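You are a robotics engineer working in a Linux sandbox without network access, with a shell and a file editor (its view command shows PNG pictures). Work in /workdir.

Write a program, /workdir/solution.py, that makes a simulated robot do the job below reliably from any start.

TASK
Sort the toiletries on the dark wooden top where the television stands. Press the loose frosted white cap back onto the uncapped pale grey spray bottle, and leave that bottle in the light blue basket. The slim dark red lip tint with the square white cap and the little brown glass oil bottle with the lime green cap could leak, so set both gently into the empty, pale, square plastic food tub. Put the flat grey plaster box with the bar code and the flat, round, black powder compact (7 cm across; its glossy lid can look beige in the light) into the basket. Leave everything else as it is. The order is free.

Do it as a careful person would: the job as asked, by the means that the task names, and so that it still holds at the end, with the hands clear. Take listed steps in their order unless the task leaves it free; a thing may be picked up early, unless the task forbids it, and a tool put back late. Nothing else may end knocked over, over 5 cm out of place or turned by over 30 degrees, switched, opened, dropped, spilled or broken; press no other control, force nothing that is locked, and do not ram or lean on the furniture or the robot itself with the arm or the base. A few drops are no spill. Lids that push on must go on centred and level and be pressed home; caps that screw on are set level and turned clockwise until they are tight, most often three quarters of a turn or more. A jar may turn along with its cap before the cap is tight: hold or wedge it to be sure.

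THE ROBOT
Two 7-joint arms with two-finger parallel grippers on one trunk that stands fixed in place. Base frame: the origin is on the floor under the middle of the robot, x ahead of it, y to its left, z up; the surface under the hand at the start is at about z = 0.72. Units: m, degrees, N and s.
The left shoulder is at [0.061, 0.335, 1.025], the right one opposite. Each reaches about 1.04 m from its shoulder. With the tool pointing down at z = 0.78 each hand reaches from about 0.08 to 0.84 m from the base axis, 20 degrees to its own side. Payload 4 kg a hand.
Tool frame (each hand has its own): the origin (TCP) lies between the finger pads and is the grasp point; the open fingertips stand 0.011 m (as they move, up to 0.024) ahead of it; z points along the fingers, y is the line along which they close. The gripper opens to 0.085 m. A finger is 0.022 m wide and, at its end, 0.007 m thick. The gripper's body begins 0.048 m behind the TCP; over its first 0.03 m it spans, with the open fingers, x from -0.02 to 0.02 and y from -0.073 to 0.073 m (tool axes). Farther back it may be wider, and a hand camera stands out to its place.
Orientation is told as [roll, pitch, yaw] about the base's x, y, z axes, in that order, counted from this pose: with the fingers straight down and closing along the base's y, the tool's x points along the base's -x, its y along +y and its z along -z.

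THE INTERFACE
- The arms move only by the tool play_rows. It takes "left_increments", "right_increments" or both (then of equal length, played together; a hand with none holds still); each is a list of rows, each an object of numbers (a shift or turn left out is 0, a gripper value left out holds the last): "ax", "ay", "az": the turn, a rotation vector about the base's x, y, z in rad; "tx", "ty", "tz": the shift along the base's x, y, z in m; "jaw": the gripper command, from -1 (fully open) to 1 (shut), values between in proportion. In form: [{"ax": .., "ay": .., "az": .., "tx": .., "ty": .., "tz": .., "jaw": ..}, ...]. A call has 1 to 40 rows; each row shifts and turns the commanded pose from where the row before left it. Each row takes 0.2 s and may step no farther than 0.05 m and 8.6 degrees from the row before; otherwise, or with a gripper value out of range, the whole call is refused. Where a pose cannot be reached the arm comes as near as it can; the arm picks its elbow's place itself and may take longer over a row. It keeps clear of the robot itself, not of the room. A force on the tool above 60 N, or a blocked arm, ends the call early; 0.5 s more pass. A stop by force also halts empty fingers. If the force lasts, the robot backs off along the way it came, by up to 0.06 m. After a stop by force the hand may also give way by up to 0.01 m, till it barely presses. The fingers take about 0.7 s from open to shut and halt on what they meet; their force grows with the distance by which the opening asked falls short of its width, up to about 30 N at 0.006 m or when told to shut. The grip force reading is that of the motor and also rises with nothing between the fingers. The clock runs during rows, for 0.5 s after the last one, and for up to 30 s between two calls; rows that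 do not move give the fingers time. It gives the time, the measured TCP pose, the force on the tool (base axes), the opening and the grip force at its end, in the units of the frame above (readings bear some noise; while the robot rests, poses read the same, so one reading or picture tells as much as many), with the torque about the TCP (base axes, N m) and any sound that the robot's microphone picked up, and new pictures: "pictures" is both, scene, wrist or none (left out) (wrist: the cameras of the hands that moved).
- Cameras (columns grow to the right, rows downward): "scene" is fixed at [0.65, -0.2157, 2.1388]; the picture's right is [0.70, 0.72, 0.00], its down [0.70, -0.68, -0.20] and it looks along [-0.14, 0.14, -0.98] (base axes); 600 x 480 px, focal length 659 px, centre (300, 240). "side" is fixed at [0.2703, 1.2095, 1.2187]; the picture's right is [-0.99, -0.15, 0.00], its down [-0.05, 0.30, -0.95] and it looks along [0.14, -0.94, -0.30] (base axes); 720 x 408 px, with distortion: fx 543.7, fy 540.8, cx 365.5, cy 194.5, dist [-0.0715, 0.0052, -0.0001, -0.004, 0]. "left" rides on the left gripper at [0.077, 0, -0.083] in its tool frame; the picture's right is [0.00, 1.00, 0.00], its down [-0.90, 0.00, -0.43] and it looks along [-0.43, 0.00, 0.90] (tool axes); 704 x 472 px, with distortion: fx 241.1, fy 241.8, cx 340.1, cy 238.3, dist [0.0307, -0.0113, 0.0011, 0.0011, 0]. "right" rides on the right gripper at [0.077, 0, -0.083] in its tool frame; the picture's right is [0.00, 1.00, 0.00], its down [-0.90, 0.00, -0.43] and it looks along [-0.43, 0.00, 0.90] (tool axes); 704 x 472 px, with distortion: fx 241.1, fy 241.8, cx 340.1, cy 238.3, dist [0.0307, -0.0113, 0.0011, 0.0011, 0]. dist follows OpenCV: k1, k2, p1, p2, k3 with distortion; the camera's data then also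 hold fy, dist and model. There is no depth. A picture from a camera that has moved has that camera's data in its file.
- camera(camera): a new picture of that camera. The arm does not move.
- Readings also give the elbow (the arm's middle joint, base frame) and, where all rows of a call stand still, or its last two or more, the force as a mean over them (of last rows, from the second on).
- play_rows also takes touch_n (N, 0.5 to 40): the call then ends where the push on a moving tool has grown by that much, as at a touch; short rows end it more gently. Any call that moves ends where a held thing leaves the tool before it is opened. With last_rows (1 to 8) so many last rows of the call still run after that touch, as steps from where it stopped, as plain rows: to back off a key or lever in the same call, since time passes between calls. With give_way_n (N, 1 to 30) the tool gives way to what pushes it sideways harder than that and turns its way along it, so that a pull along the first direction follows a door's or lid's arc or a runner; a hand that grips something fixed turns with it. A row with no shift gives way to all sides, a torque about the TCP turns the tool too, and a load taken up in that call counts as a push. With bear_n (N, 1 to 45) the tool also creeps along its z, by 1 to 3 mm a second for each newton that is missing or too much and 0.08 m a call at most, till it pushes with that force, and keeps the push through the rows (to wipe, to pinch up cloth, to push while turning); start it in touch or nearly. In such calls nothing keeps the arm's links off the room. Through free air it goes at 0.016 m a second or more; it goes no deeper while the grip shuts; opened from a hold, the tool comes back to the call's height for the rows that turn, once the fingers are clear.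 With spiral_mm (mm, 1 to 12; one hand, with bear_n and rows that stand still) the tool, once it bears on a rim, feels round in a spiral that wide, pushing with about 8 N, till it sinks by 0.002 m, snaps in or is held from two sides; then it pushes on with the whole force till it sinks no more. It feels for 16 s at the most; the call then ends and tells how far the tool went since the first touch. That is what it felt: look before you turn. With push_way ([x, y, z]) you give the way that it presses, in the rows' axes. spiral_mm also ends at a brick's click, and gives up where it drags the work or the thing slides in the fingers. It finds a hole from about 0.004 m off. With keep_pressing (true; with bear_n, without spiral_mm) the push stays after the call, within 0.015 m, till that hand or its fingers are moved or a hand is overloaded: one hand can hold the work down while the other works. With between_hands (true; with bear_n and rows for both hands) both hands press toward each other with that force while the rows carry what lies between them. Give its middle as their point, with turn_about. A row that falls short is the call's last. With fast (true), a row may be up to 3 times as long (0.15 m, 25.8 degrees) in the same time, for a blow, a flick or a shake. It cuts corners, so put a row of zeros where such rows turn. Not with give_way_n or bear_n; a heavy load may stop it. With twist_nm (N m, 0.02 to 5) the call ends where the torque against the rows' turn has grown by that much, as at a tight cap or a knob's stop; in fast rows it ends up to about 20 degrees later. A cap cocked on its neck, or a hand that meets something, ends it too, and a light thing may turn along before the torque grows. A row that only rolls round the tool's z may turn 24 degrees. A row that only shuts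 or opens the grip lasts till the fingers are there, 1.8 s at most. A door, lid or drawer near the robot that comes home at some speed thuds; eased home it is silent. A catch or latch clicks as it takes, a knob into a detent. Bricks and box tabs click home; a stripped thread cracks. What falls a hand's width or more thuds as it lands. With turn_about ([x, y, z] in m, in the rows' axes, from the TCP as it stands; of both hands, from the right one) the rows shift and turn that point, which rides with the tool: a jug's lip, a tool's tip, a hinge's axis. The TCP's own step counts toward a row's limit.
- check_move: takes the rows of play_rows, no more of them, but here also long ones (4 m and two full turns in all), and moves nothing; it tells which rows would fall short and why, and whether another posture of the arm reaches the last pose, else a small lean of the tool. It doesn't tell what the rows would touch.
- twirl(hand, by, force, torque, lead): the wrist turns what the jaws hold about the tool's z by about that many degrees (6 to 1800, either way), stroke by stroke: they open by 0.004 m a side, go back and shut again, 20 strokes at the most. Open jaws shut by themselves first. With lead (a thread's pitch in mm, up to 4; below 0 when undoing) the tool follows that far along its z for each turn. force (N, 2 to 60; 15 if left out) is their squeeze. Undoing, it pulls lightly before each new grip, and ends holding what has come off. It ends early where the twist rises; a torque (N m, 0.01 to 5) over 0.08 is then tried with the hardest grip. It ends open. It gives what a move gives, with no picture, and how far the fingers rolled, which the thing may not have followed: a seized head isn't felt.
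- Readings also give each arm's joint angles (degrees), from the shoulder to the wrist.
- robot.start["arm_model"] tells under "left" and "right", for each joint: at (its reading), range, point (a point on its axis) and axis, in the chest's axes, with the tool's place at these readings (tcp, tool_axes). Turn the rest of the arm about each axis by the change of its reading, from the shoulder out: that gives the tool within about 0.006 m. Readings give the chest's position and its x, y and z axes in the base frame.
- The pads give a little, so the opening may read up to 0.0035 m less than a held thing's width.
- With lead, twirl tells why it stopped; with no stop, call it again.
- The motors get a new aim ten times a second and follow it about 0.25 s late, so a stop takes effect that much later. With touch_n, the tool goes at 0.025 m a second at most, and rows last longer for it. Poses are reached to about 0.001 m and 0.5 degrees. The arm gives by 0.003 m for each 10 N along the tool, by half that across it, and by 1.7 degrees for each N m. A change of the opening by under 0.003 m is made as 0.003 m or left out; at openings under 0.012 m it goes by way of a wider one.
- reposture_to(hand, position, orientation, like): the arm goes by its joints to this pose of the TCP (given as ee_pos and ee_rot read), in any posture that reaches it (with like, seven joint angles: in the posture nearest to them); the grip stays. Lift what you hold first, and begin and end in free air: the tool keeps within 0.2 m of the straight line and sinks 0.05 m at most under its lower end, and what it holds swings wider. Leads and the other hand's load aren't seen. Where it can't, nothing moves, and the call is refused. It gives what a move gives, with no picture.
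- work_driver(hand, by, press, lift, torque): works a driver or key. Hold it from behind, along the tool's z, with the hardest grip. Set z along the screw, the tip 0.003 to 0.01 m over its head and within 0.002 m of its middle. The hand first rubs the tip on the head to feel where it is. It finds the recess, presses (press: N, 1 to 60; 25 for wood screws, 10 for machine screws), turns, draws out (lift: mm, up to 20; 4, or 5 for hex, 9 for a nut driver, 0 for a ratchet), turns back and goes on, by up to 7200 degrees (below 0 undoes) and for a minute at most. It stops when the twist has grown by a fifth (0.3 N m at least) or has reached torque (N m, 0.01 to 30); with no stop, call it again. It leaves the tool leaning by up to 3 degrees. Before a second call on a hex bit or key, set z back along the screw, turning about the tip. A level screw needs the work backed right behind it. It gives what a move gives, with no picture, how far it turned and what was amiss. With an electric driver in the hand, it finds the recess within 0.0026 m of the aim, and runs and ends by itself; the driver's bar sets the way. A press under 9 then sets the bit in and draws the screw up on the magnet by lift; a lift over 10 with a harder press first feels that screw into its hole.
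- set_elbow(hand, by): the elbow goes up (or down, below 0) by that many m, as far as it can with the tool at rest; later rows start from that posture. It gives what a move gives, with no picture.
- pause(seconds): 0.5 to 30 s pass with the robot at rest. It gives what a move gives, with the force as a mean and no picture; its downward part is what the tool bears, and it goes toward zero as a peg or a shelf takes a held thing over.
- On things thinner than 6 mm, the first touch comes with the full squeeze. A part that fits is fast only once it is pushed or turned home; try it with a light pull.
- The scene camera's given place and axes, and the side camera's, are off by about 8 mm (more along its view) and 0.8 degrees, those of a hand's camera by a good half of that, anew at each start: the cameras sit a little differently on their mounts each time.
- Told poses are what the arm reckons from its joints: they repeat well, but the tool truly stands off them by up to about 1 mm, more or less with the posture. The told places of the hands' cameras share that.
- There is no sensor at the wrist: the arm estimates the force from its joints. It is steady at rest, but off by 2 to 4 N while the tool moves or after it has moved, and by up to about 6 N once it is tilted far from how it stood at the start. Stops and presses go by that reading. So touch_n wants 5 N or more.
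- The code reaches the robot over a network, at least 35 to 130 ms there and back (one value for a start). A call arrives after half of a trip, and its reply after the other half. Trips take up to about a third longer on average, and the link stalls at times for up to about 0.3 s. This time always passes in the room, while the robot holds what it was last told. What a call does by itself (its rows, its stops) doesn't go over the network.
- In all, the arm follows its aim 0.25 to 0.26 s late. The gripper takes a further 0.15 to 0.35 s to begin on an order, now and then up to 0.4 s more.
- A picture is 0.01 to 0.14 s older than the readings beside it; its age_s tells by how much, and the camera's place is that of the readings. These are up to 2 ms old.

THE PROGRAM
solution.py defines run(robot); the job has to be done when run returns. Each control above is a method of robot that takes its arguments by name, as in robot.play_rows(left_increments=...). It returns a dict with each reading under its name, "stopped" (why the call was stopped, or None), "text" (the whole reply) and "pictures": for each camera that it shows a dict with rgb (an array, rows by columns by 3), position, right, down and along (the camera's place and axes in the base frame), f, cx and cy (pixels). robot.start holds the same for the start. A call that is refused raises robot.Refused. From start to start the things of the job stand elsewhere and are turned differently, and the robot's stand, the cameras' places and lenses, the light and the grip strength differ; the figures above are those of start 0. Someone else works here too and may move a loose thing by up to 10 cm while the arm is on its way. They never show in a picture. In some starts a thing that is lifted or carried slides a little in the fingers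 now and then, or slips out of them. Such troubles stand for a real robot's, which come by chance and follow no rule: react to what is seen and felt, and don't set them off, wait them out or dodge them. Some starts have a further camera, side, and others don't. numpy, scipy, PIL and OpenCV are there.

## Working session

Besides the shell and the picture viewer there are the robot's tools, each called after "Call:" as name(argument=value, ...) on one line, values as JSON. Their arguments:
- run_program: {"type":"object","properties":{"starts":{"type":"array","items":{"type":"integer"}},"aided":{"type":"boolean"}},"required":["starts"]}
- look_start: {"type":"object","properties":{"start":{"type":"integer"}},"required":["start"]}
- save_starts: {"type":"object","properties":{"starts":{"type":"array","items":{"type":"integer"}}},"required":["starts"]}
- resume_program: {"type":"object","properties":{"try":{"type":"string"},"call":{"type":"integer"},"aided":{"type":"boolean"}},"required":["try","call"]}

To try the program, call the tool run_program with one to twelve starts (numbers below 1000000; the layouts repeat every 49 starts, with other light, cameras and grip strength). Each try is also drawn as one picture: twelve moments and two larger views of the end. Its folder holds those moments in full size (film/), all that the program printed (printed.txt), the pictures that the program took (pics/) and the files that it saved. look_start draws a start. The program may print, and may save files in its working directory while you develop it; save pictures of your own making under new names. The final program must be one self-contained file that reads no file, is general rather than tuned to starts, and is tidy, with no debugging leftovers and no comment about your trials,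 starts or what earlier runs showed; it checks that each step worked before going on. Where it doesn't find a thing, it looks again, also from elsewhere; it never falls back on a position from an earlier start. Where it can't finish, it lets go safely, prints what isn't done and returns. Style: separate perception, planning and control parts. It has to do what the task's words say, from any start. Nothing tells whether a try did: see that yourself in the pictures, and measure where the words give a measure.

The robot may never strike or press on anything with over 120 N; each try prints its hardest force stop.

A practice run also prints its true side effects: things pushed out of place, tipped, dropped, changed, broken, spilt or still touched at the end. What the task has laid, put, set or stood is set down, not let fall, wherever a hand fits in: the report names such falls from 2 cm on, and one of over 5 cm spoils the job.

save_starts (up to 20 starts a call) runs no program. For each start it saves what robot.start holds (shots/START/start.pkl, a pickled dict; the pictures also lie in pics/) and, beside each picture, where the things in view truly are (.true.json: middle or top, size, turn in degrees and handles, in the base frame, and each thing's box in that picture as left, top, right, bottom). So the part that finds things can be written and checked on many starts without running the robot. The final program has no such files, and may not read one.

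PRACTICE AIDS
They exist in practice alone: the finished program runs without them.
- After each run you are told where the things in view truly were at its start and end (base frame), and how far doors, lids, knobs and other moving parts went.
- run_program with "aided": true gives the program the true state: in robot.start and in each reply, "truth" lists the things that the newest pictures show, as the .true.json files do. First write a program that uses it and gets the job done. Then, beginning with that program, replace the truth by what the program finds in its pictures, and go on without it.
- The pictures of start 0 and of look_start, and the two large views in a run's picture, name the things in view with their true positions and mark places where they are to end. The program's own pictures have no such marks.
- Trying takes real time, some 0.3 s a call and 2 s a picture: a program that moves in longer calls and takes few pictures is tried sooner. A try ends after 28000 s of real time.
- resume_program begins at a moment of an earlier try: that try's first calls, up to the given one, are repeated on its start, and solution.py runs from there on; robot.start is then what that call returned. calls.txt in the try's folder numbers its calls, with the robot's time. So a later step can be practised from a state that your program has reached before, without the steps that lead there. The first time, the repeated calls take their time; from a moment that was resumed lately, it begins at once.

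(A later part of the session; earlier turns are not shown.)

Call:
run_program(starts=[9,10,13,15,16,17], aided=true)

```text
start 9: the program ran to its end; ended at 388 s after 385 calls; force stops 0; side effects: lip tint on the floor; lip tint/cap on the floor; picture: runs/042_start9/film.png
truly, at the start (base frame, m): face mist bottle middle [0.482, -0.056, 0.779], turned -15.0 degrees; lip tint middle [0.569, 0.098, 0.757], turned -110.0 degrees; food box middle [0.755, 0.265, 0.745], turned 65.0 degrees; hair oil bottle middle [0.764, 0.113, 0.755], turned -135.0 degrees; powder compact middle [0.665, 0.141, 0.725], turned -82.0 degrees; plastic basket middle [0.526, 0.016, 0.774], turned -148.0 degrees; plaster box middle [0.291, -0.165, 0.729], turned -85.0 degrees; television middle [0.574, -0.241, 0.925], turned -135.0 degrees; face mist bottle button middle [0.482, -0.056, 0.848], slid to -0.0 (shut 0.0, open 0.005); lip tint cap middle [0.569, 0.098, 0.803], turned -110.0 degrees; body scrub tube middle [0.465, -0.012, 0.782], turned 144.0 degrees; face wash tube middle [0.489, 0.048, 0.782], turned 95.0 degrees; face mist bottle cap middle [0.446, -0.148, 0.738], turned -135.0 degrees; day cream tube middle [0.462, 0.029, 0.78], turned 116.0 degrees; baby shoe middle [0.539, -0.001, 0.774]; floss box lid middle [0.425, -0.235, 0.733], turned to -0.0 degrees (shut 0.0, open 105.0)
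truly, at the end (base frame, m): face mist bottle middle [0.482, -0.056, 0.779], turned -15.0 degrees; lip tint middle [0.576, 0.418, 0.009], turned -152.0 degrees; food box middle [0.755, 0.265, 0.745], turned 65.0 degrees; hair oil bottle middle [0.761, 0.247, 0.758], turned -128.0 degrees; powder compact middle [0.665, 0.141, 0.726], turned -82.0 degrees; plastic basket middle [0.526, 0.016, 0.774], turned -148.0 degrees; plaster box middle [0.291, -0.165, 0.729], turned -85.0 degrees; face mist bottle button middle [0.482, -0.056, 0.848], slid to -0.0 (shut 0.0, open 0.005); body scrub tube middle [0.465, -0.012, 0.782], turned 144.0 degrees; day cream tube middle [0.462, 0.029, 0.78], turned 116.0 degrees; pill box lid middle [0.336, -0.16, 0.732], turned to -0.0 degrees (shut 0.0, open 105.0); pill box middle [0.336, -0.161, 0.724], turned -157.0 degrees; paper slip middle [0.382, -0.122, 0.72], its own corners [[0.392, -0.072, 0.72], [0.334, -0.138, 0.72], [0.372, -0.171, 0.72], [0.43, -0.105, 0.72]], 100% lying open; face wash tube middle [0.489, 0.048, 0.782], turned 95.0 degrees; face mist bottle cap middle [0.446, -0.148, 0.738], turned -135.0 degrees; television middle [0.574, -0.241, 0.925], turned -135.0 degrees
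truly, parts that move: face mist bottle button slides from 0 (shut) to 5 (open) mm: -0 at the start, -0 to -0 on the way, -0 at the end; floss box lid turns from 0 (shut) to 105 (open) degrees: -0 at the start, -0 to -0 on the way, -0 at the end; pill box lid turns from 0 (shut) to 105 (open) degrees: -0 at the start, -0 to -0 on the way, -0 at the end; powder compact lid turns from 0 (shut) to 110 (open) degrees: -0 at the start, -0 to -0 on the way, -0 at the end; television power button slides from 0 (shut) to 2 (open) mm: -0 at the start, -0 to -0 on the way, -0 at the end; earbud case lid turns from 0 (shut) to 105 (open) degrees: -0 at the start, -0 to -0 on the way, -0 at the end
oil bottle {}
lip tint {Thing(name='lip tint', top=(0.0175, 0.0175, 0.001), height=0.101, looks=<function plain_white at 0x7fd78c35e660>, rim=0.0, girth=0.0, shoulder=0.0, grips=(0.05, 0.074, 0.08, 0.086), play=0.005, squeeze=0.008, parts=(Part(low=0.0, high=0.058, width=0.019, looks=<function dark_red at 0x7fd78c35e700>), Part(low=0.06, high=0.101, width=0.019, looks=<function pale at 0x7fd78c35e5c0>))): Trouble('the lip tint was not found')}
t=388 hooks  ['257.6 !! Trouble the lip tint was not found', '320.1 !! Trouble the lip tint was not found', '373.6 !! Trouble the lip tint was not found']

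start 10: the program ran to its end; ended at 417 s after 413 calls; force stops 0; side effects: oil vial was dropped, not set down; picture: runs/042_start10/film.png
truly, at the start (base frame, m): face mist bottle middle [0.517, -0.021, 0.779], turned -15.0 degrees; lip tint middle [0.604, 0.133, 0.757], turned -110.0 degrees; food box middle [0.878, 0.424, 0.745], turned 63.0 degrees; hair oil bottle middle [0.799, 0.149, 0.755], turned -135.0 degrees; powder compact middle [0.834, 0.284, 0.725], turned 116.0 degrees; plastic basket middle [0.561, 0.051, 0.774], turned -148.0 degrees; plaster box middle [0.326, -0.13, 0.729], turned -85.0 degrees; television middle [0.609, -0.206, 0.925], turned -135.0 degrees; face mist bottle button middle [0.517, -0.021, 0.848], slid to -0.0 (shut 0.0, open 0.005); face mist bottle cap middle [0.481, -0.113, 0.738], turned -135.0 degrees; body scrub tube middle [0.5, 0.023, 0.782], turned 144.0 degrees; lip tint cap middle [0.604, 0.133, 0.803], turned -110.0 degrees; floss box lid middle [0.461, -0.2, 0.733], turned to -0.0 degrees (shut 0.0, open 105.0); pill box lid middle [0.371, -0.125, 0.732], turned to -0.0 degrees (shut 0.0, open 105.0); eraser middle [0.427, -0.193, 0.724], turned -130.0 degrees; floss box middle [0.461, -0.2, 0.725], turned -148.0 degrees
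truly, at the end (base frame, m): face mist bottle middle [0.517, -0.021, 0.779], turned -15.0 degrees; lip tint middle [0.719, 0.231, 0.729], turned -15.0 degrees; food box middle [0.878, 0.424, 0.745], turned 63.0 degrees; hair oil bottle middle [0.754, 0.155, 0.731], turned -96.0 degrees; powder compact middle [0.834, 0.284, 0.725], turned 116.0 degrees; plastic basket middle [0.561, 0.051, 0.774], turned -148.0 degrees; plaster box middle [0.326, -0.13, 0.729], turned -85.0 degrees; battery pack middle [0.365, -0.212, 0.728], turned -131.0 degrees; coat button middle [0.339, -0.298, 0.722], turned -135.0 degrees; finger ring middle [0.365, -0.284, 0.723], turned -135.0 degrees; hair pin middle [0.39, -0.255, 0.723], turned -139.0 degrees; balm jar lid middle [0.396, -0.323, 0.744], turned -135.0 degrees; clear pin tray middle [0.396, -0.259, 0.726], turned -133.0 degrees; pill box lid middle [0.371, -0.125, 0.732], turned to -0.0 degrees (shut 0.0, open 105.0); earbud case lid middle [0.349, -0.354, 0.738], turned to -0.0 degrees (shut 0.0, open 105.0); hair pin middle [0.414, -0.251, 0.723], turned -129.0 degrees
truly, parts that move: face mist bottle button slides from 0 (shut) to 5 (open) mm: -0 at the start, -0 to -0 on the way, -0 at the end; floss box lid turns from 0 (shut) to 105 (open) degrees: -0 at the start, -0 to -0 on the way, -0 at the end; pill box lid turns from 0 (shut) to 105 (open) degrees: -0 at the start, -0 to -0 on the way, -0 at the end; television power button slides from 0 (shut) to 2 (open) mm: -0 at the start, -0 to -0 on the way, -0 at the end; powder compact lid turns from 0 (shut) to 110 (open) degrees: -0 at the start, -0 to -0 on the way, -0 at the end; earbud case lid turns from 0 (shut) to 105 (open) degrees: -0 at the start, -0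 to -0 on the way, -0 at the end
oil bottle {Thing(name='oil bottle', top=(0.015, 0.015, 0.0075), height=0.074, looks=<function lime at 0x7f59721468e0>, rim=0.0, girth=0.021, shoulder=0.0, grips=(0.03, 0.038), play=0.008, squeeze=0.011, parts=(Part(low=0.059, high=0.074, width=0.015, looks=<function lime at 0x7f59721468e0>), Part(low=0.032, high=0.053, width=0.021, looks=<function brown at 0x7f59721467a0>), Part(low=0.0, high=0.032, width=0.021, looks=<function labelled_brown at 0x7f5972146840>))): Trouble('the oil bottle was not found')}
t=0.074, looks=<function lime at 0x7f59721468e0>, rim=0.0, girth=0.021, shoulder=0.0, grips=(0.03, 0.038), play=0.008, squeeze=0.011, parts=(Part(low=0.059, high=0.074, width=0.015, looks=<function lime at 0x7f59721468e0>), Part(low=0.032, high=0.053, width=0.021, looks=<function brown at 0x7f59721467a0>), Part(low=0.0, high=0.032, width=0.021, looks=<function labelled_brown at 0x7f5972146840>)))

t=417 hooks  ['180.5 !! Trouble the oil bottle was not found', '257.9 !! Trouble the oil bottle was not found', '334.6 !! Trouble the oil bottle was not found']

start 13: the program ran to its end; ended at 402 s after 403 calls; force stops 0; side effects: none; picture: runs/042_start13/film.png
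truly, at the start (base frame, m): face mist bottle middle [0.517, -0.021, 0.779], turned -15.0 degrees; lip tint middle [0.604, 0.133, 0.757], turned -110.0 degrees; food box middle [0.89, 0.32, 0.745], turned 172.0 degrees; hair oil bottle middle [0.799, 0.149, 0.755], turned -135.0 degrees; powder compact middle [0.706, 0.172, 0.725], turned 176.0 degrees; plastic basket middle [0.561, 0.051, 0.774], turned -148.0 degrees; plaster box middle [0.326, -0.13, 0.729], turned -85.0 degrees; television middle [0.609, -0.206, 0.925], turned -135.0 degrees; lip tint cap middle [0.604, 0.133, 0.803], turned -110.0 degrees; face wash tube middle [0.525, 0.083, 0.782], turned 95.0 degrees; day cream tube middle [0.497, 0.065, 0.78], turned 116.0 degrees; face mist bottle button middle [0.517, -0.021, 0.848], slid to -0.0 (shut 0.0, open 0.005); body scrub tube middle [0.5, 0.023, 0.782], turned 144.0 degrees; baby shoe middle [0.622, 0.069, 0.774]; baby shoe middle [0.574, 0.035, 0.774]; day cream tube cap middle [0.497, 0.065, 0.732], turned 116.0 degrees
truly, at the end (base frame, m): face mist bottle middle [0.517, -0.021, 0.779], turned -15.0 degrees; lip tint middle [0.896, 0.326, 0.748], turned -132.0 degrees; food box middle [0.888, 0.323, 0.745], turned 172.0 degrees; hair oil bottle middle [0.793, 0.197, 0.731], turned -119.0 degrees; powder compact middle [0.706, 0.172, 0.725], turned 176.0 degrees; plastic basket middle [0.561, 0.051, 0.774], turned -148.0 degrees; plaster box middle [0.326, -0.13, 0.729], turned -85.0 degrees; battery pack middle [0.365, -0.212, 0.728], turned -131.0 degrees; coat button middle [0.339, -0.298, 0.722], turned -135.0 degrees; finger ring middle [0.365, -0.284, 0.723], turned -135.0 degrees; hair pin middle [0.39, -0.255, 0.723],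 turned -139.0 degrees; balm jar lid middle [0.396, -0.323, 0.744], turned -135.0 degrees; clear pin tray middle [0.396, -0.259, 0.726], turned -133.0 degrees; pill box lid middle [0.371, -0.125, 0.732], turned to -0.0 degrees (shut 0.0, open 105.0); earbud case lid middle [0.349, -0.354, 0.738], turned to -0.0 degrees (shut 0.0, open 105.0); hair pin middle [0.414, -0.251, 0.723], turned -129.0 degrees
truly, parts that move: face mist bottle button slides from 0 (shut) to 5 (open) mm: -0 at the start, -0 to -0 on the way, -0 at the end; pill box lid turns from 0 (shut) to 105 (open) degrees: -0 at the start, -0 to -0 on the way, -0 at the end; powder compact lid turns from 0 (shut) to 110 (open) degrees: -0 at the start, -0 to -0 on the way, -0 at the end; television power button slides from 0 (shut) to 2 (open) mm: -0 at the start, -0 to -0 on the way, -0 at the end; floss box lid turns from 0 (shut) to 105 (open) degrees: -0 at the start, -0 to -0 on the way, -0 at the end; earbud case lid turns from 0 (shut) to 105 (open) degrees: -0 at the start, -0 to -0 on the way, -0 at the end
oil bottle {Thing(name='oil bottle', top=(0.015, 0.015, 0.0075), height=0.074, looks=<function lime at 0x7fdcd8ac68e0>, rim=0.0, girth=0.021, shoulder=0.0, grips=(0.03, 0.038), play=0.008, squeeze=0.011, parts=(Part(low=0.059, high=0.074, width=0.015, looks=<function lime at 0x7fdcd8ac68e0>), Part(low=0.032, high=0.053, width=0.021, looks=<function brown at 0x7fdcd8ac67a0>), Part(low=0.0, high=0.032, width=0.021, looks=<function labelled_brown at 0x7fdcd8ac6840>))): Trouble('the oil bottle was not found')}
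t=0.074, looks=<function lime at 0x7fdcd8ac68e0>, rim=0.0, girth=0.021, shoulder=0.0, grips=(0.03, 0.038), play=0.008, squeeze=0.011, parts=(Part(low=0.059, high=0.074, width=0.015, looks=<function lime at 0x7fdcd8ac68e0>), Part(low=0.032, high=0.053, width=0.021, looks=<function brown at 0x7fdcd8ac67a0>), Part(low=0.0, high=0.032, width=0.021, looks=<function labelled_brown at 0x7fdcd8ac6840>)))

t=402 hooks  ['171.1 !! Trouble the oil bottle was not found', '246.3 !! Trouble the oil bottle was not found', '320.7 !! Trouble the oil bottle was not found']

start 15: the program ran to its end; ended at 417 s after 411 calls; force stops 0; side effects: none; picture: runs/042_start15/film.png
truly, at the start (base frame, m): face mist bottle middle [0.588, -0.021, 0.779], turned -15.0 degrees; lip tint middle [0.675, 0.133, 0.757], turned -110.0 degrees; food box middle [0.929, 0.294, 0.745], turned 108.0 degrees; hair oil bottle middle [0.87, 0.148, 0.755], turned -135.0 degrees; powder compact middle [0.744, 0.233, 0.725], turned -55.0 degrees; plastic basket middle [0.632, 0.051, 0.774], turned -148.0 degrees; plaster box middle [0.397, -0.13, 0.729], turned -85.0 degrees; face mist bottle button middle [0.588, -0.021, 0.848], slid to -0.0 (shut 0.0, open 0.005); television middle [0.68, -0.206, 0.925], turned -135.0 degrees; body scrub tube middle [0.571, 0.023, 0.782], turned 144.0 degrees; pill box lid middle [0.442, -0.125, 0.732], turned to -0.0 degrees (shut 0.0, open 105.0); face mist bottle cap middle [0.552, -0.113, 0.738], turned -135.0 degrees; pill box middle [0.442, -0.125, 0.724], turned -157.0 degrees; paper slip middle [0.488, -0.086, 0.72], its own corners [[0.498, -0.037, 0.72], [0.44, -0.103, 0.72], [0.478, -0.136, 0.72], [0.536, -0.069, 0.72]],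 100% lying open; day cream tube middle [0.568, 0.065, 0.78], turned 116.0 degrees; floss box lid middle [0.531, -0.2, 0.733], turned to -0.0 degrees (shut 0.0, open 105.0)
truly, at the end (base frame, m): face mist bottle middle [0.588, -0.021, 0.779], turned -15.0 degrees; lip tint middle [0.765, 0.15, 0.729], turned 175.0 degrees; food box middle [0.929, 0.294, 0.745], turned 108.0 degrees; hair oil bottle middle [0.854, 0.126, 0.731], turned -164.0 degrees; powder compact middle [0.744, 0.233, 0.726], turned -54.0 degrees; plastic basket middle [0.632, 0.051, 0.774], turned -148.0 degrees; plaster box middle [0.397, -0.13, 0.729], turned -85.0 degrees; earbud case lid middle [0.419, -0.354, 0.738], turned to -0.0 degrees (shut 0.0, open 105.0); earbud case middle [0.419, -0.354, 0.727], turned -131.0 degrees; coat button middle [0.409, -0.298, 0.722], turned -135.0 degrees; balm jar lid middle [0.467, -0.323, 0.744], turned -135.0 degrees; balm jar middle [0.467, -0.323, 0.733], turned -135.0 degrees; finger ring middle [0.435, -0.284, 0.723], turned -135.0 degrees; battery pack middle [0.436, -0.212, 0.728], turned -131.0 degrees; hair pin middle [0.46, -0.255, 0.723], turned -139.0 degrees; clear pin tray middle [0.467, -0.259, 0.726], turned -133.0 degrees
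truly, parts that move: face mist bottle button slides from 0 (shut) to 5 (open) mm: -0 at the start, -0 to -0 on the way, -0 at the end; pill box lid turns from 0 (shut) to 105 (open) degrees: -0 at the start, -0 to -0 on the way, -0 at the end; floss box lid turns from 0 (shut) to 105 (open) degrees: -0 at the start, -0 to -0 on the way, -0 at the end; earbud case lid turns from 0 (shut) to 105 (open) degrees: -0 at the start, -0 to -0 on the way, -0 at the end; powder compact lid turns from 0 (shut) to 110 (open) degrees: -0 at the start, -0 to -0 on the way, -0 at the end; television power button slides from 0 (shut) to 2 (open) mm: -0 at the start, -0 to -0 on the way, -0 at the end
oil bottle {Thing(name='oil bottle', top=(0.015, 0.015, 0.0075), height=0.074, looks=<function lime at 0x7f45867368e0>, rim=0.0, girth=0.021, shoulder=0.0, grips=(0.03, 0.038), play=0.008, squeeze=0.011, parts=(Part(low=0.059, high=0.074, width=0.015, looks=<function lime at 0x7f45867368e0>), Part(low=0.032, high=0.053, width=0.021, looks=<function brown at 0x7f45867367a0>), Part(low=0.0, high=0.032, width=0.021, looks=<function labelled_brown at 0x7f4586736840>))): Trouble('the oil bottle was not found')}
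t=0.074, looks=<function lime at 0x7f45867368e0>, rim=0.0, girth=0.021, shoulder=0.0, grips=(0.03, 0.038), play=0.008, squeeze=0.011, parts=(Part(low=0.059, high=0.074, width=0.015, looks=<function lime at 0x7f45867368e0>), Part(low=0.032, high=0.053, width=0.021, looks=<function brown at 0x7f45867367a0>), Part(low=0.0, high=0.032, width=0.021, looks=<function labelled_brown at 0x7f4586736840>)))

t=416 hooks  ['171.0 !! Trouble the oil bottle was not found', '252.3 !! Trouble the oil bottle was not found', '331.3 !! Trouble the oil bottle was not found']

start 16: the program ran to its end; ended at 447 s after 433 calls; force stops 0; side effects: lip tint/cap was dropped, not set down; picture: runs/042_start16/film.png
truly, at the start (base frame, m): face mist bottle middle [0.482, -0.056, 0.779], turned -15.0 degrees; lip tint middle [0.569, 0.098, 0.757], turned -110.0 degrees; food box middle [0.863, 0.361, 0.745], turned -176.0 degrees; hair oil bottle middle [0.764, 0.113, 0.755], turned -135.0 degrees; powder compact middle [0.693, 0.247, 0.725], turned 171.0 degrees; plastic basket middle [0.526, 0.016, 0.774], turned -148.0 degrees; plaster box middle [0.291, -0.165, 0.729], turned -85.0 degrees; face mist bottle button middle [0.482, -0.056, 0.848], slid to -0.0 (shut 0.0, open 0.005); television middle [0.574, -0.241, 0.925], turned -135.0 degrees; body scrub tube middle [0.465, -0.012, 0.782], turned 144.0 degrees; day cream tube middle [0.462, 0.029, 0.78], turned 116.0 degrees; baby shoe middle [0.539, -0.001, 0.774]; face wash tube middle [0.489, 0.048, 0.782], turned 95.0 degrees; lip tint cap middle [0.569, 0.098, 0.803], turned -110.0 degrees; face mist bottle cap middle [0.445, -0.148, 0.738], turned -135.0 degrees; baby shoe middle [0.586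, 0.033, 0.774]
truly, at the end (base frame, m): face mist bottle middle [0.482, -0.056, 0.779], turned -15.0 degrees; lip tint middle [0.836, 0.253, 0.729], turned 16.0 degrees; food box middle [0.863, 0.361, 0.745], turned -176.0 degrees; hair oil bottle middle [0.686, 0.181, 0.73], turned 88.0 degrees; powder compact middle [0.693, 0.247, 0.726], turned 171.0 degrees; plastic basket middle [0.526, 0.016, 0.774], turned -148.0 degrees; plaster box middle [0.291, -0.165, 0.729], turned -85.0 degrees; pill box lid middle [0.336, -0.16, 0.732], turned to -0.0 degrees (shut 0.0, open 105.0); battery pack middle [0.33, -0.248, 0.728], turned -131.0 degrees; pill box middle [0.336, -0.161, 0.724], turned -157.0 degrees; eraser middle [0.392, -0.228, 0.724], turned -130.0 degrees; hair pin middle [0.354, -0.291, 0.723], turned -139.0 degrees; clear pin tray middle [0.361, -0.294, 0.726], turned -133.0 degrees; hair pin middle [0.378, -0.286, 0.723], turned -129.0 degrees; floss box lid middle [0.425, -0.236, 0.733], turned to -0.0 degrees (shut 0.0, open 105.0); finger ring middle [0.329, -0.319, 0.723], turned -135.0 degrees
truly, parts that move: face mist bottle button slides from 0 (shut) to 5 (open) mm: -0 at the start, -0 to -0 on the way, -0 at the end; pill box lid turns from 0 (shut) to 105 (open) degrees: -0 at the start, -0 to -0 on the way, -0 at the end; powder compact lid turns from 0 (shut) to 110 (open) degrees: -0 at the start, -0 to -0 on the way, -0 at the end; television power button slides from 0 (shut) to 2 (open) mm: -0 at the start, -0 to -0 on the way, -0 at the end; floss box lid turns from 0 (shut) to 105 (open) degrees: -0 at the start, -0 to -0 on the way, -0 at the end; earbud case lid turns from 0 (shut) to 105 (open) degrees: -0 at the start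, -0 to -0 on the way, -0 at the end
oil bottle {Thing(name='oil bottle', top=(0.015, 0.015, 0.0075), height=0.074, looks=<function lime at 0x7f94519468e0>, rim=0.0, girth=0.021, shoulder=0.0, grips=(0.03, 0.038), play=0.008, squeeze=0.011, parts=(Part(low=0.059, high=0.074, width=0.015, looks=<function lime at 0x7f94519468e0>), Part(low=0.032, high=0.053, width=0.021, looks=<function brown at 0x7f94519467a0>), Part(low=0.0, high=0.032, width=0.021, looks=<function labelled_brown at 0x7f9451946840>))): Trouble('the oil bottle was not found')}
t=0.074, looks=<function lime at 0x7f94519468e0>, rim=0.0, girth=0.021, shoulder=0.0, grips=(0.03, 0.038), play=0.008, squeeze=0.011, parts=(Part(low=0.059, high=0.074, width=0.015, looks=<function lime at 0x7f94519468e0>), Part(low=0.032, high=0.053, width=0.021, looks=<function brown at 0x7f94519467a0>), Part(low=0.0, high=0.032, width=0.021, looks=<function labelled_brown at 0x7f9451946840>)))

t=447 hooks  ['218.7 !! Trouble the oil bottle is not where it should be', '297.3 !! Trouble the oil bottle was not found', '372.1 !! Trouble the oil bottle was not found']

start 17: the program ran to its end; ended at 461 s after 461 calls; force stops 0; side effects: lip tint/cap was dropped, not set down; picture: runs/042_start17/film.png
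truly, at the start (base frame, m): face mist bottle middle [0.553, -0.056, 0.779], turned -15.0 degrees; lip tint middle [0.639, 0.098, 0.757], turned -110.0 degrees; food box middle [0.942, 0.384, 0.745], turned -94.0 degrees; hair oil bottle middle [0.834, 0.113, 0.755], turned -135.0 degrees; powder compact middle [0.762, 0.172, 0.725], turned -40.0 degrees; plastic basket middle [0.596, 0.016, 0.774], turned -148.0 degrees; plaster box middle [0.361, -0.165, 0.729], turned -85.0 degrees; television middle [0.645, -0.241, 0.925], turned -135.0 degrees; face mist bottle button middle [0.553, -0.056, 0.848], slid to -0.0 (shut 0.0, open 0.005); body scrub tube middle [0.536, -0.012, 0.782], turned 144.0 degrees; face mist bottle cap middle [0.516, -0.148, 0.738], turned -135.0 degrees; pill box lid middle [0.407, -0.16, 0.732], turned to -0.0 degrees (shut 0.0, open 105.0); pill box middle [0.407, -0.16, 0.724], turned -157.0 degrees; floss box lid middle [0.496, -0.235, 0.733], turned to -0.0 degrees (shut 0.0, open 105.0); paper slip middle [0.453, -0.122, 0.72], its own corners [[0.463, -0.072, 0.72], [0.405, -0.138, 0.72], [0.443, -0.171, 0.72], [0.5, -0.105, 0.72]], 100% lying open; eraser middle [0.462, -0.228, 0.724], turned -130.0 degrees
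truly, at the end (base frame, m): face mist bottle middle [0.553, -0.056, 0.779], turned -15.0 degrees; lip tint middle [0.929, 0.372, 0.757], turned 90.0 degrees; food box middle [0.942, 0.384, 0.745], turned -94.0 degrees; hair oil bottle middle [0.844, 0.17, 0.731], turned 26.0 degrees; powder compact middle [0.762, 0.172, 0.725], turned -40.0 degrees; plastic basket middle [0.596, 0.016, 0.774], turned -148.0 degrees; plaster box middle [0.361, -0.165, 0.729], turned -85.0 degrees; face mist bottle button middle [0.553, -0.056, 0.848], slid to -0.0 (shut 0.0, open 0.005); pill box lid middle [0.407, -0.16, 0.732], turned to -0.0 degrees (shut 0.0, open 105.0); paper slip middle [0.453, -0.122, 0.72], its own corners [[0.463, -0.072, 0.72], [0.405, -0.138, 0.72], [0.443, -0.171, 0.72], [0.5, -0.105, 0.72]], 100% lying open; body scrub tube middle [0.536, -0.012, 0.782], turned 144.0 degrees; face mist bottle cap middle [0.516, -0.148, 0.738], turned -135.0 degrees; day cream tube middle [0.533, 0.029, 0.78], turned 116.0 degrees; television middle [0.645, -0.241, 0.925], turned -135.0 degrees; battery pack middle [0.401, -0.248, 0.728], turned -131.0 degrees; eraser middle [0.462, -0.228, 0.724], turned -130.0 degrees
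truly, parts that move: face mist bottle button slides from 0 (shut) to 5 (open) mm: -0 at the start, -0 to -0 on the way, -0 at the end; pill box lid turns from 0 (shut) to 105 (open) degrees: -0 at the start, -0 to -0 on the way, -0 at the end; floss box lid turns from 0 (shut) to 105 (open) degrees: -0 at the start, -0 to -0 on the way, -0 at the end; powder compact lid turns from 0 (shut) to 110 (open) degrees: -0 at the start, -0 to -0 on the way, -0 at the end; television power button slides from 0 (shut) to 2 (open) mm: -0 at the start, -0 to -0 on the way, -0 at the end; earbud case lid turns from 0 (shut) to 105 (open) degrees: -0 at the start, -0 to -0 on the way, -0 at the end
oil bottle {Thing(name='oil bottle', top=(0.015, 0.015, 0.0075), height=0.074, looks=<function lime at 0x7f23162e28e0>, rim=0.0, girth=0.021, shoulder=0.0, grips=(0.03, 0.038), play=0.008, squeeze=0.011, parts=(Part(low=0.059, high=0.074, width=0.015, looks=<function lime at 0x7f23162e28e0>), Part(low=0.032, high=0.053, width=0.021, looks=<function brown at 0x7f23162e27a0>), Part(low=0.0, high=0.032, width=0.021, looks=<function labelled_brown at 0x7f23162e2840>))): Trouble('no way to take and place the oil bottle')}
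lip tint {}
t=461 hooks  ['136.4 !! Trouble no way to take and place the oil bottle', '200.3 !! Trouble no way to take and place the oil bottle', '256.8 !! Trouble no way to take and place the oil bottle']
```

```bash
cd /workdir && ls && wc -l src/*.py && ls runs | tail -20 && cat dev/exp_topple.py && cat /tmp/cfg.py
```

```text
build.py
dev
lib_truth.py
pics
runs
shots
sol_dev.py
solution.py
src
start0
tmp.py
   287 src/a_common.py
   626 src/b_perception.py
   629 src/c_planning.py
   175 src/d_control.py
   448 src/e_job.py
  2165 total
034_start4948
035_start4900
035_start4920
036_start4900
037_start4900
038_start4900
039_start4900
040_start4900
041_start2
041_start3
041_start5
041_start6
041_start7
041_start8
042_start10
042_start13
042_start15
042_start16
042_start17
042_start9

def _topple_run(robot):
    job=Job(robot); place,room=job.place,job.room
    place.get_ready(); place.survey(THINGS)
    rng=np.random.default_rng(int(1e6*abs(robot.start['pictures']['scene']['position'][0]))%100000+SEED)
    for thing in (OIL,TINT):
        try:
            arm=job.take(thing); hold=arm.hold
            a,b=room.things[thing].p,room.things[TUB].p
            for _ in range(300):
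                p=a+rng.uniform(-0.1,1)*(b-a)+rng.normal(size=3)*[0.02,0.02,0]
                if room.depth(p)<0.07: continue
                z=room.surface(p+0.02*way(np.arange(0,360,45.))).max()
                ax=Rotation.from_rotvec(np.radians(rng.uniform(15,25))*way(rng.uniform(0,360))).as_matrix()
                pose=Pose(at_height(p,z+rng.uniform(0.025,0.05)),ax@arm.load.R); tool=hold.tool_at(pose)
                if np.isfinite(strain(arm.side,tool)) and room.clearance(tool[None],0.06,hold)[0]>0.015: break
            place.travel(arm,tool); _p('TOPPLE',thing.name,np.round(pose.p,3))
            arm.open_to(0.06); robot.pause(seconds=2); arm.go(arm.pose.shifted(0.06*UP)); room.things.pop(thing)
            job.clear_hands()
        except Trouble: job.clear_hands()
        GOALS.pop(CAP,None); GOALS.pop(COMPACT,None); GOALS.pop(PLASTERS,None)
        keep=dict(GOALS); GOALS.clear(); GOALS[thing]=TUB
        place.get_ready=lambda:None
        print(thing.name,job.run()); GOALS.update(keep)
_run=_topple_run

SEED=0; ATTEMPTS=3
```

```bash
cd /workdir && cat src/a_*.py
```

```text
"""Sort the toiletries on the television's top.

Parts, in this order:
  models      what the hand and the things of the job look like
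  perception  pictures -> the top's edge, camera mounts, heights, poses of things
  planning    poses and paths that are within reach and keep clear of the room
  control     the two arms
  the job     the steps, each with its check
"""
from contextlib import suppress
from copy import copy
from dataclasses import dataclass, replace
from functools import lru_cache, partial
from itertools import combinations, cycle, islice, product
from typing import Callable

import cv2
import numpy as np
from scipy import ndimage
from scipy.optimize import least_squares
from scipy.spatial import cKDTree
from scipy.spatial.transform import Rotation

TOP = 0.72
HANDS = ("left", "right")
UP = np.array([0.0, 0.0, 1.0])


class Trouble(Exception):
    """A step did not go as planned; it may be tried again."""


class OutOfReach(Trouble):
    """A move cannot be made; nothing has happened."""


def other_side(side):
    return "right" if side == "left" else "left"


def unit(v):
    return v / np.maximum(np.linalg.norm(v, axis=-1, keepdims=True), 1e-12)


def way(degrees):
    """The level unit vector with this azimuth."""
    a = np.radians(degrees)
    return np.stack([np.cos(a), np.sin(a), np.zeros_like(a)], -1)


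def azimuth(v):
    return np.degrees(np.arctan2(v[..., 1], v[..., 0]))


def about_z(degrees):
    return Rotation.from_euler("z", degrees, degrees=True).as_matrix()


def signed_angle(a, b, axis):
    return np.degrees(np.arctan2(np.sum(np.cross(a, b) * axis, -1), np.sum(a * b, -1)))


def at_height(point, z):
    return np.array([point[0], point[1], z])


def level_distance(a, b):
    return float(np.linalg.norm(a[:2] - b[:2]))


def ramp(x, zero, one):
    """0 at `zero`, 1 at `one`, linear in between."""
    return np.clip((x - zero) / (one - zero), 0.0, 1.0)


@dataclass(frozen=True)
class Pose:
    """A place `p` and axes `R` (as columns); both may hold many along leading dimensions."""
    p: np.ndarray
    R: np.ndarray

    def __getitem__(self, index):
        return Pose(self.p[index], self.R[index])

    def __matmul__(self, inner):
        return Pose(self.p + (self.R @ inner.p[..., None])[..., 0], self.R @ inner.R)

    def inverse(self):
        back = np.swapaxes(self.R, -1, -2)
        return Pose(-(back @ self.p[..., None])[..., 0], back)

    def apply(self, points):
        return self.p[..., None, :] + points @ np.swapaxes(self.R, -1, -2)

    def shifted(self, by):
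        return Pose(self.p + by, self.R)

    @property
    def yaw(self):
        return azimuth(self.R[..., 0])

    @property
    def upright(self):
        return self.R[2, 2] > 0.985


# ======================================================================================
# Models
# ======================================================================================

FULL_OPENING = 0.085
OPEN_PADS = (0.0102, 0.0426, 0.0096)    # x, y and z of the inner corner that the fully open pads show
FINGERS_DOWN = np.diag([-1.0, 1.0, -1.0])
CAMERA_PITCH = 25.5
CAMERA_MOUNT = Pose(np.array([0.077, 0.0, -0.083]),
                    Rotation.from_euler("zy", [90, -CAMERA_PITCH], degrees=True).as_matrix())


def fingertip(opening):
    """How far the fingertips stand ahead of the TCP."""
    return float(np.interp(opening, [0.0, 0.02, 0.039, 0.047, 0.068, 0.085],
                           [0.024, 0.024, 0.0225, 0.021, 0.0167, 0.011]))


def hand_links(opening):
    """The fingers and the palm in the tool frame: (half width in x, corners in y and z)."""
    y, z = opening / 2, fingertip(opening)
    knuckle = (y + 0.033, z - 0.046)
    driver = (0.066 + 0.09 * opening, -0.088 + 0.1 * (FULL_OPENING - opening))
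    finger = [
        (0.011, [(y, z), (y + 0.007, z), (y + 0.012, z - 0.038), (y, z - 0.038)]),
        (0.0135, [(y + 0.008, z - 0.025), knuckle, (y + 0.004, z - 0.052)]),
        (0.0135, [knuckle, (y + 0.018, z - 0.058), (driver[0] - 0.02, driver[1] - 0.008), driver]),
        (0.0195, [(y + 0.002, z - 0.044), (y + 0.016, z - 0.046), (0.022, -0.088), (0.006, -0.082)]),
    ]
    other = [(half, [(-a, b) for a, b in corners]) for half, corners in finger]
    palm = (0.02, [(-0.018, -0.05), (0.018, -0.05), (0.04, -0.08), (-0.04, -0.08)])
    return finger + other + [palm]


@lru_cache(None)
def outline(length, width, corner, gap):
    """Points about `gap` apart round a rectangle with rounded corners, and their outward normals."""
    a, b = length / 2 - corner, width / 2 - corner
    points, normals = [], []
    for k, (centre, half) in enumerate([((a, b), b), ((-a, b), a), ((-a, -b), b), ((a, -b), a)]):
        centre, n = np.array([*centre, 0.0]), round(2 * half / gap)
        for i in range(n):
            points.append(centre + corner * way(90.0 * k) - way(90.0 * k + 90) * 2 * half * (i + 0.5) / n)
            normals.append(way(90.0 * k))
        n = round(corner * np.pi / 2 / gap)
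        for i in range(n):
            normals.append(way(90.0 * (k + (i + 0.5) / n)))
            points.append(centre + corner * normals[-1])
    return np.array(points), np.array(normals)


@dataclass(frozen=True)
class Colours:
    """How a patch of a thing looks, in logarithms of the pixel values."""
    red: float              # red less green
    blue: float             # blue less green
    light: float            # brightness less that of the picture's bright parts
    contrast: float = 0.0   # brightness less that just outside its outline
    spread: float = 0.0     # from its dark parts to its bright ones
    motley: float = 0.0     # how far its hues differ from one another


@dataclass(frozen=True)
class Part:
    """A stretch of a slim thing that has one colour all round."""
    low: float
    high: float
    width: float
    looks: Callable[[Colours], float]


@dataclass(frozen=True)
class Thing:
    """A thing as it stands; its frame lies in the middle of its foot, x along its length."""
    name: str
    top: tuple                          # length, width and corner radius of its top face
    height: float                       # of that face's outline
    looks: Callable[[Colours], float]   # 0 to 1: how well these colours fit
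    rim: float = 0.0                    # for an open container, the width of its rim
    girth: float = 0.0                  # its diameter, where that exceeds the top's
    shoulder: float = 0.0               # the height at which that girth shows as an edge from above
    grips: tuple = ()                   # how high above its foot the pads may end, best first
    play: float = 0.008                 # the usual room on either side between it and the open pads
    squeeze: float = 0.008              # by how much the opening asked falls short of its width
    parts: tuple = ()                   # how it looks from the side if it can topple, the most telling part first

    @property
    def round(self):
        return 2 * self.top[2] >= self.top[0]

    @property
    def symmetry(self):
        return 90 if self.top[0] == self.top[1] else 180

    @property
    def footprint(self):
        return (self.girth, self.girth, self.girth / 2) if self.girth else self.top

    def edges(self, gap):
        """Points on its outline as seen from above, in its own frame, and their normals."""
        insets = [0.0, self.rim] if self.rim > 0.004 else [0.0]
        rings = [self.ring(inset, gap) for inset in insets]
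        if self.shoulder:
            points, normals = outline(*self.footprint, gap)
            rings.append((points + self.shoulder * UP, normals))
        return np.vstack([r[0] for r in rings]), np.vstack([r[1] for r in rings])

    def ring(self, inset, gap):
        length, width, corner = self.top
        points, normals = outline(length - 2 * inset, width - 2 * inset, max(corner - inset, 0.0), gap)
        return points + self.height * UP, normals


def outside(thing, local):
    """How far points, given in a thing's frame, lie outside its footprint."""
    length, width, corner = thing.footprint
    x, y = np.abs(local[..., 0]) - length / 2 + corner, np.abs(local[..., 1]) - width / 2 + corner
    return np.hypot(np.maximum(x, 0), np.maximum(y, 0)) + np.minimum(np.maximum(x, y), 0) - corner


def pale_blue(c):
    return ramp(c.blue - c.red, 0.03, 0.12) * ramp(c.blue - c.red, 0.9, 0.6) * ramp(c.light, -0.9, -0.5)


def neutral(c):
    return ramp(abs(c.red) + abs(c.blue), 0.45, 0.28)


def pale(c):
    return neutral(c) * ramp(c.light, -1.2, -0.7)


def plain_white(c):
    return neutral(c) * ramp(c.light, -0.9, -0.4) * ramp(c.spread, 0.5, 0.25) * ramp(c.contrast, 0.0, 0.2)


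def dark_red(c):
    return ramp(c.red, 0.3, 0.6) * ramp(c.blue, -0.35, -0.15)


def brown(c):
    return ramp(c.red - c.blue, 0.2, 0.45) * ramp(c.red, 0.1, 0.25)


def labelled_brown(c):
    return np.maximum(brown(c), ramp(c.light, -1.3, -0.9) * ramp(c.blue, 0.1, 0.0))


def lime(c):
    return ramp(c.blue, -0.25, -0.45) * ramp(c.red, -0.5, -0.3) * ramp(c.red, 0.15, 0.05)


def printed_grey(c):
    return neutral(c) * ramp(c.spread, 0.12, 0.25) * ramp(c.light, -1.3, -0.9) * ramp(c.motley, 0.3, 0.15)


def glossy_black(c):
    return ramp(abs(c.red) + abs(c.blue), 0.6, 0.35) * (1 - 0.25 * ramp(c.light, -0.6, -0.2))


BASKET = Thing("basket", (0.2275, 0.1675, 0.056), 0.108, pale_blue, rim=0.0065)
TUB = Thing("tub", (0.092, 0.092, 0.02), 0.05, lambda c: neutral(c) * ramp(c.light, -1.0, -0.6), rim=0.003)
BOTTLE = Thing("spray bottle", (0.0205, 0.0205, 0.01025), 0.1325, plain_white, girth=0.0382, shoulder=0.102)
CAP = Thing("cap", (0.0385, 0.0385, 0.01925), 0.0345, plain_white, grips=(0.0175,), squeeze=0.0055)
TINT = Thing("lip tint", (0.0175, 0.0175, 0.001), 0.101, plain_white, grips=(0.05, 0.074, 0.08, 0.086), play=0.005,
             parts=(Part(0.0, 0.058, 0.019, dark_red), Part(0.06, 0.101, 0.019, pale)))
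OIL = Thing("oil bottle", (0.015, 0.015, 0.0075), 0.074, lime, girth=0.021, grips=(0.03, 0.038), squeeze=0.011,
            parts=(Part(0.059, 0.074, 0.015, lime), Part(0.032, 0.053, 0.021, brown),
                   Part(0.0, 0.032, 0.021, labelled_brown)))
PLASTERS = Thing("plaster box", (0.06, 0.047, 0.0), 0.018, printed_grey, grips=(0.0025, 0.006, 0.01),
                 play=0.006, squeeze=0.004)
COMPACT = Thing("powder compact", (0.0675, 0.0675, 0.03375), 0.017, glossy_black, grips=(0.0015, 0.004, 0.007))
THINGS = (BASKET, TUB, BOTTLE, CAP, TINT, OIL, PLASTERS, COMPACT)

# In this order, each thing leaves room for the hand that moves the next.
GOALS = {CAP: BOTTLE, OIL: TUB, TINT: TUB, COMPACT: BASKET, PLASTERS: BASKET}

FLOOR = 0.003           # thickness of the containers' floors
WALL_SLOPE = 0.16       # how far their walls draw in per metre of depth
CAP_SEAT = 0.102        # height above the bottle's foot of the cap's rim when it is on
COLLAR = 0.112          # height of the collar's top, over which the cap only just fits
```

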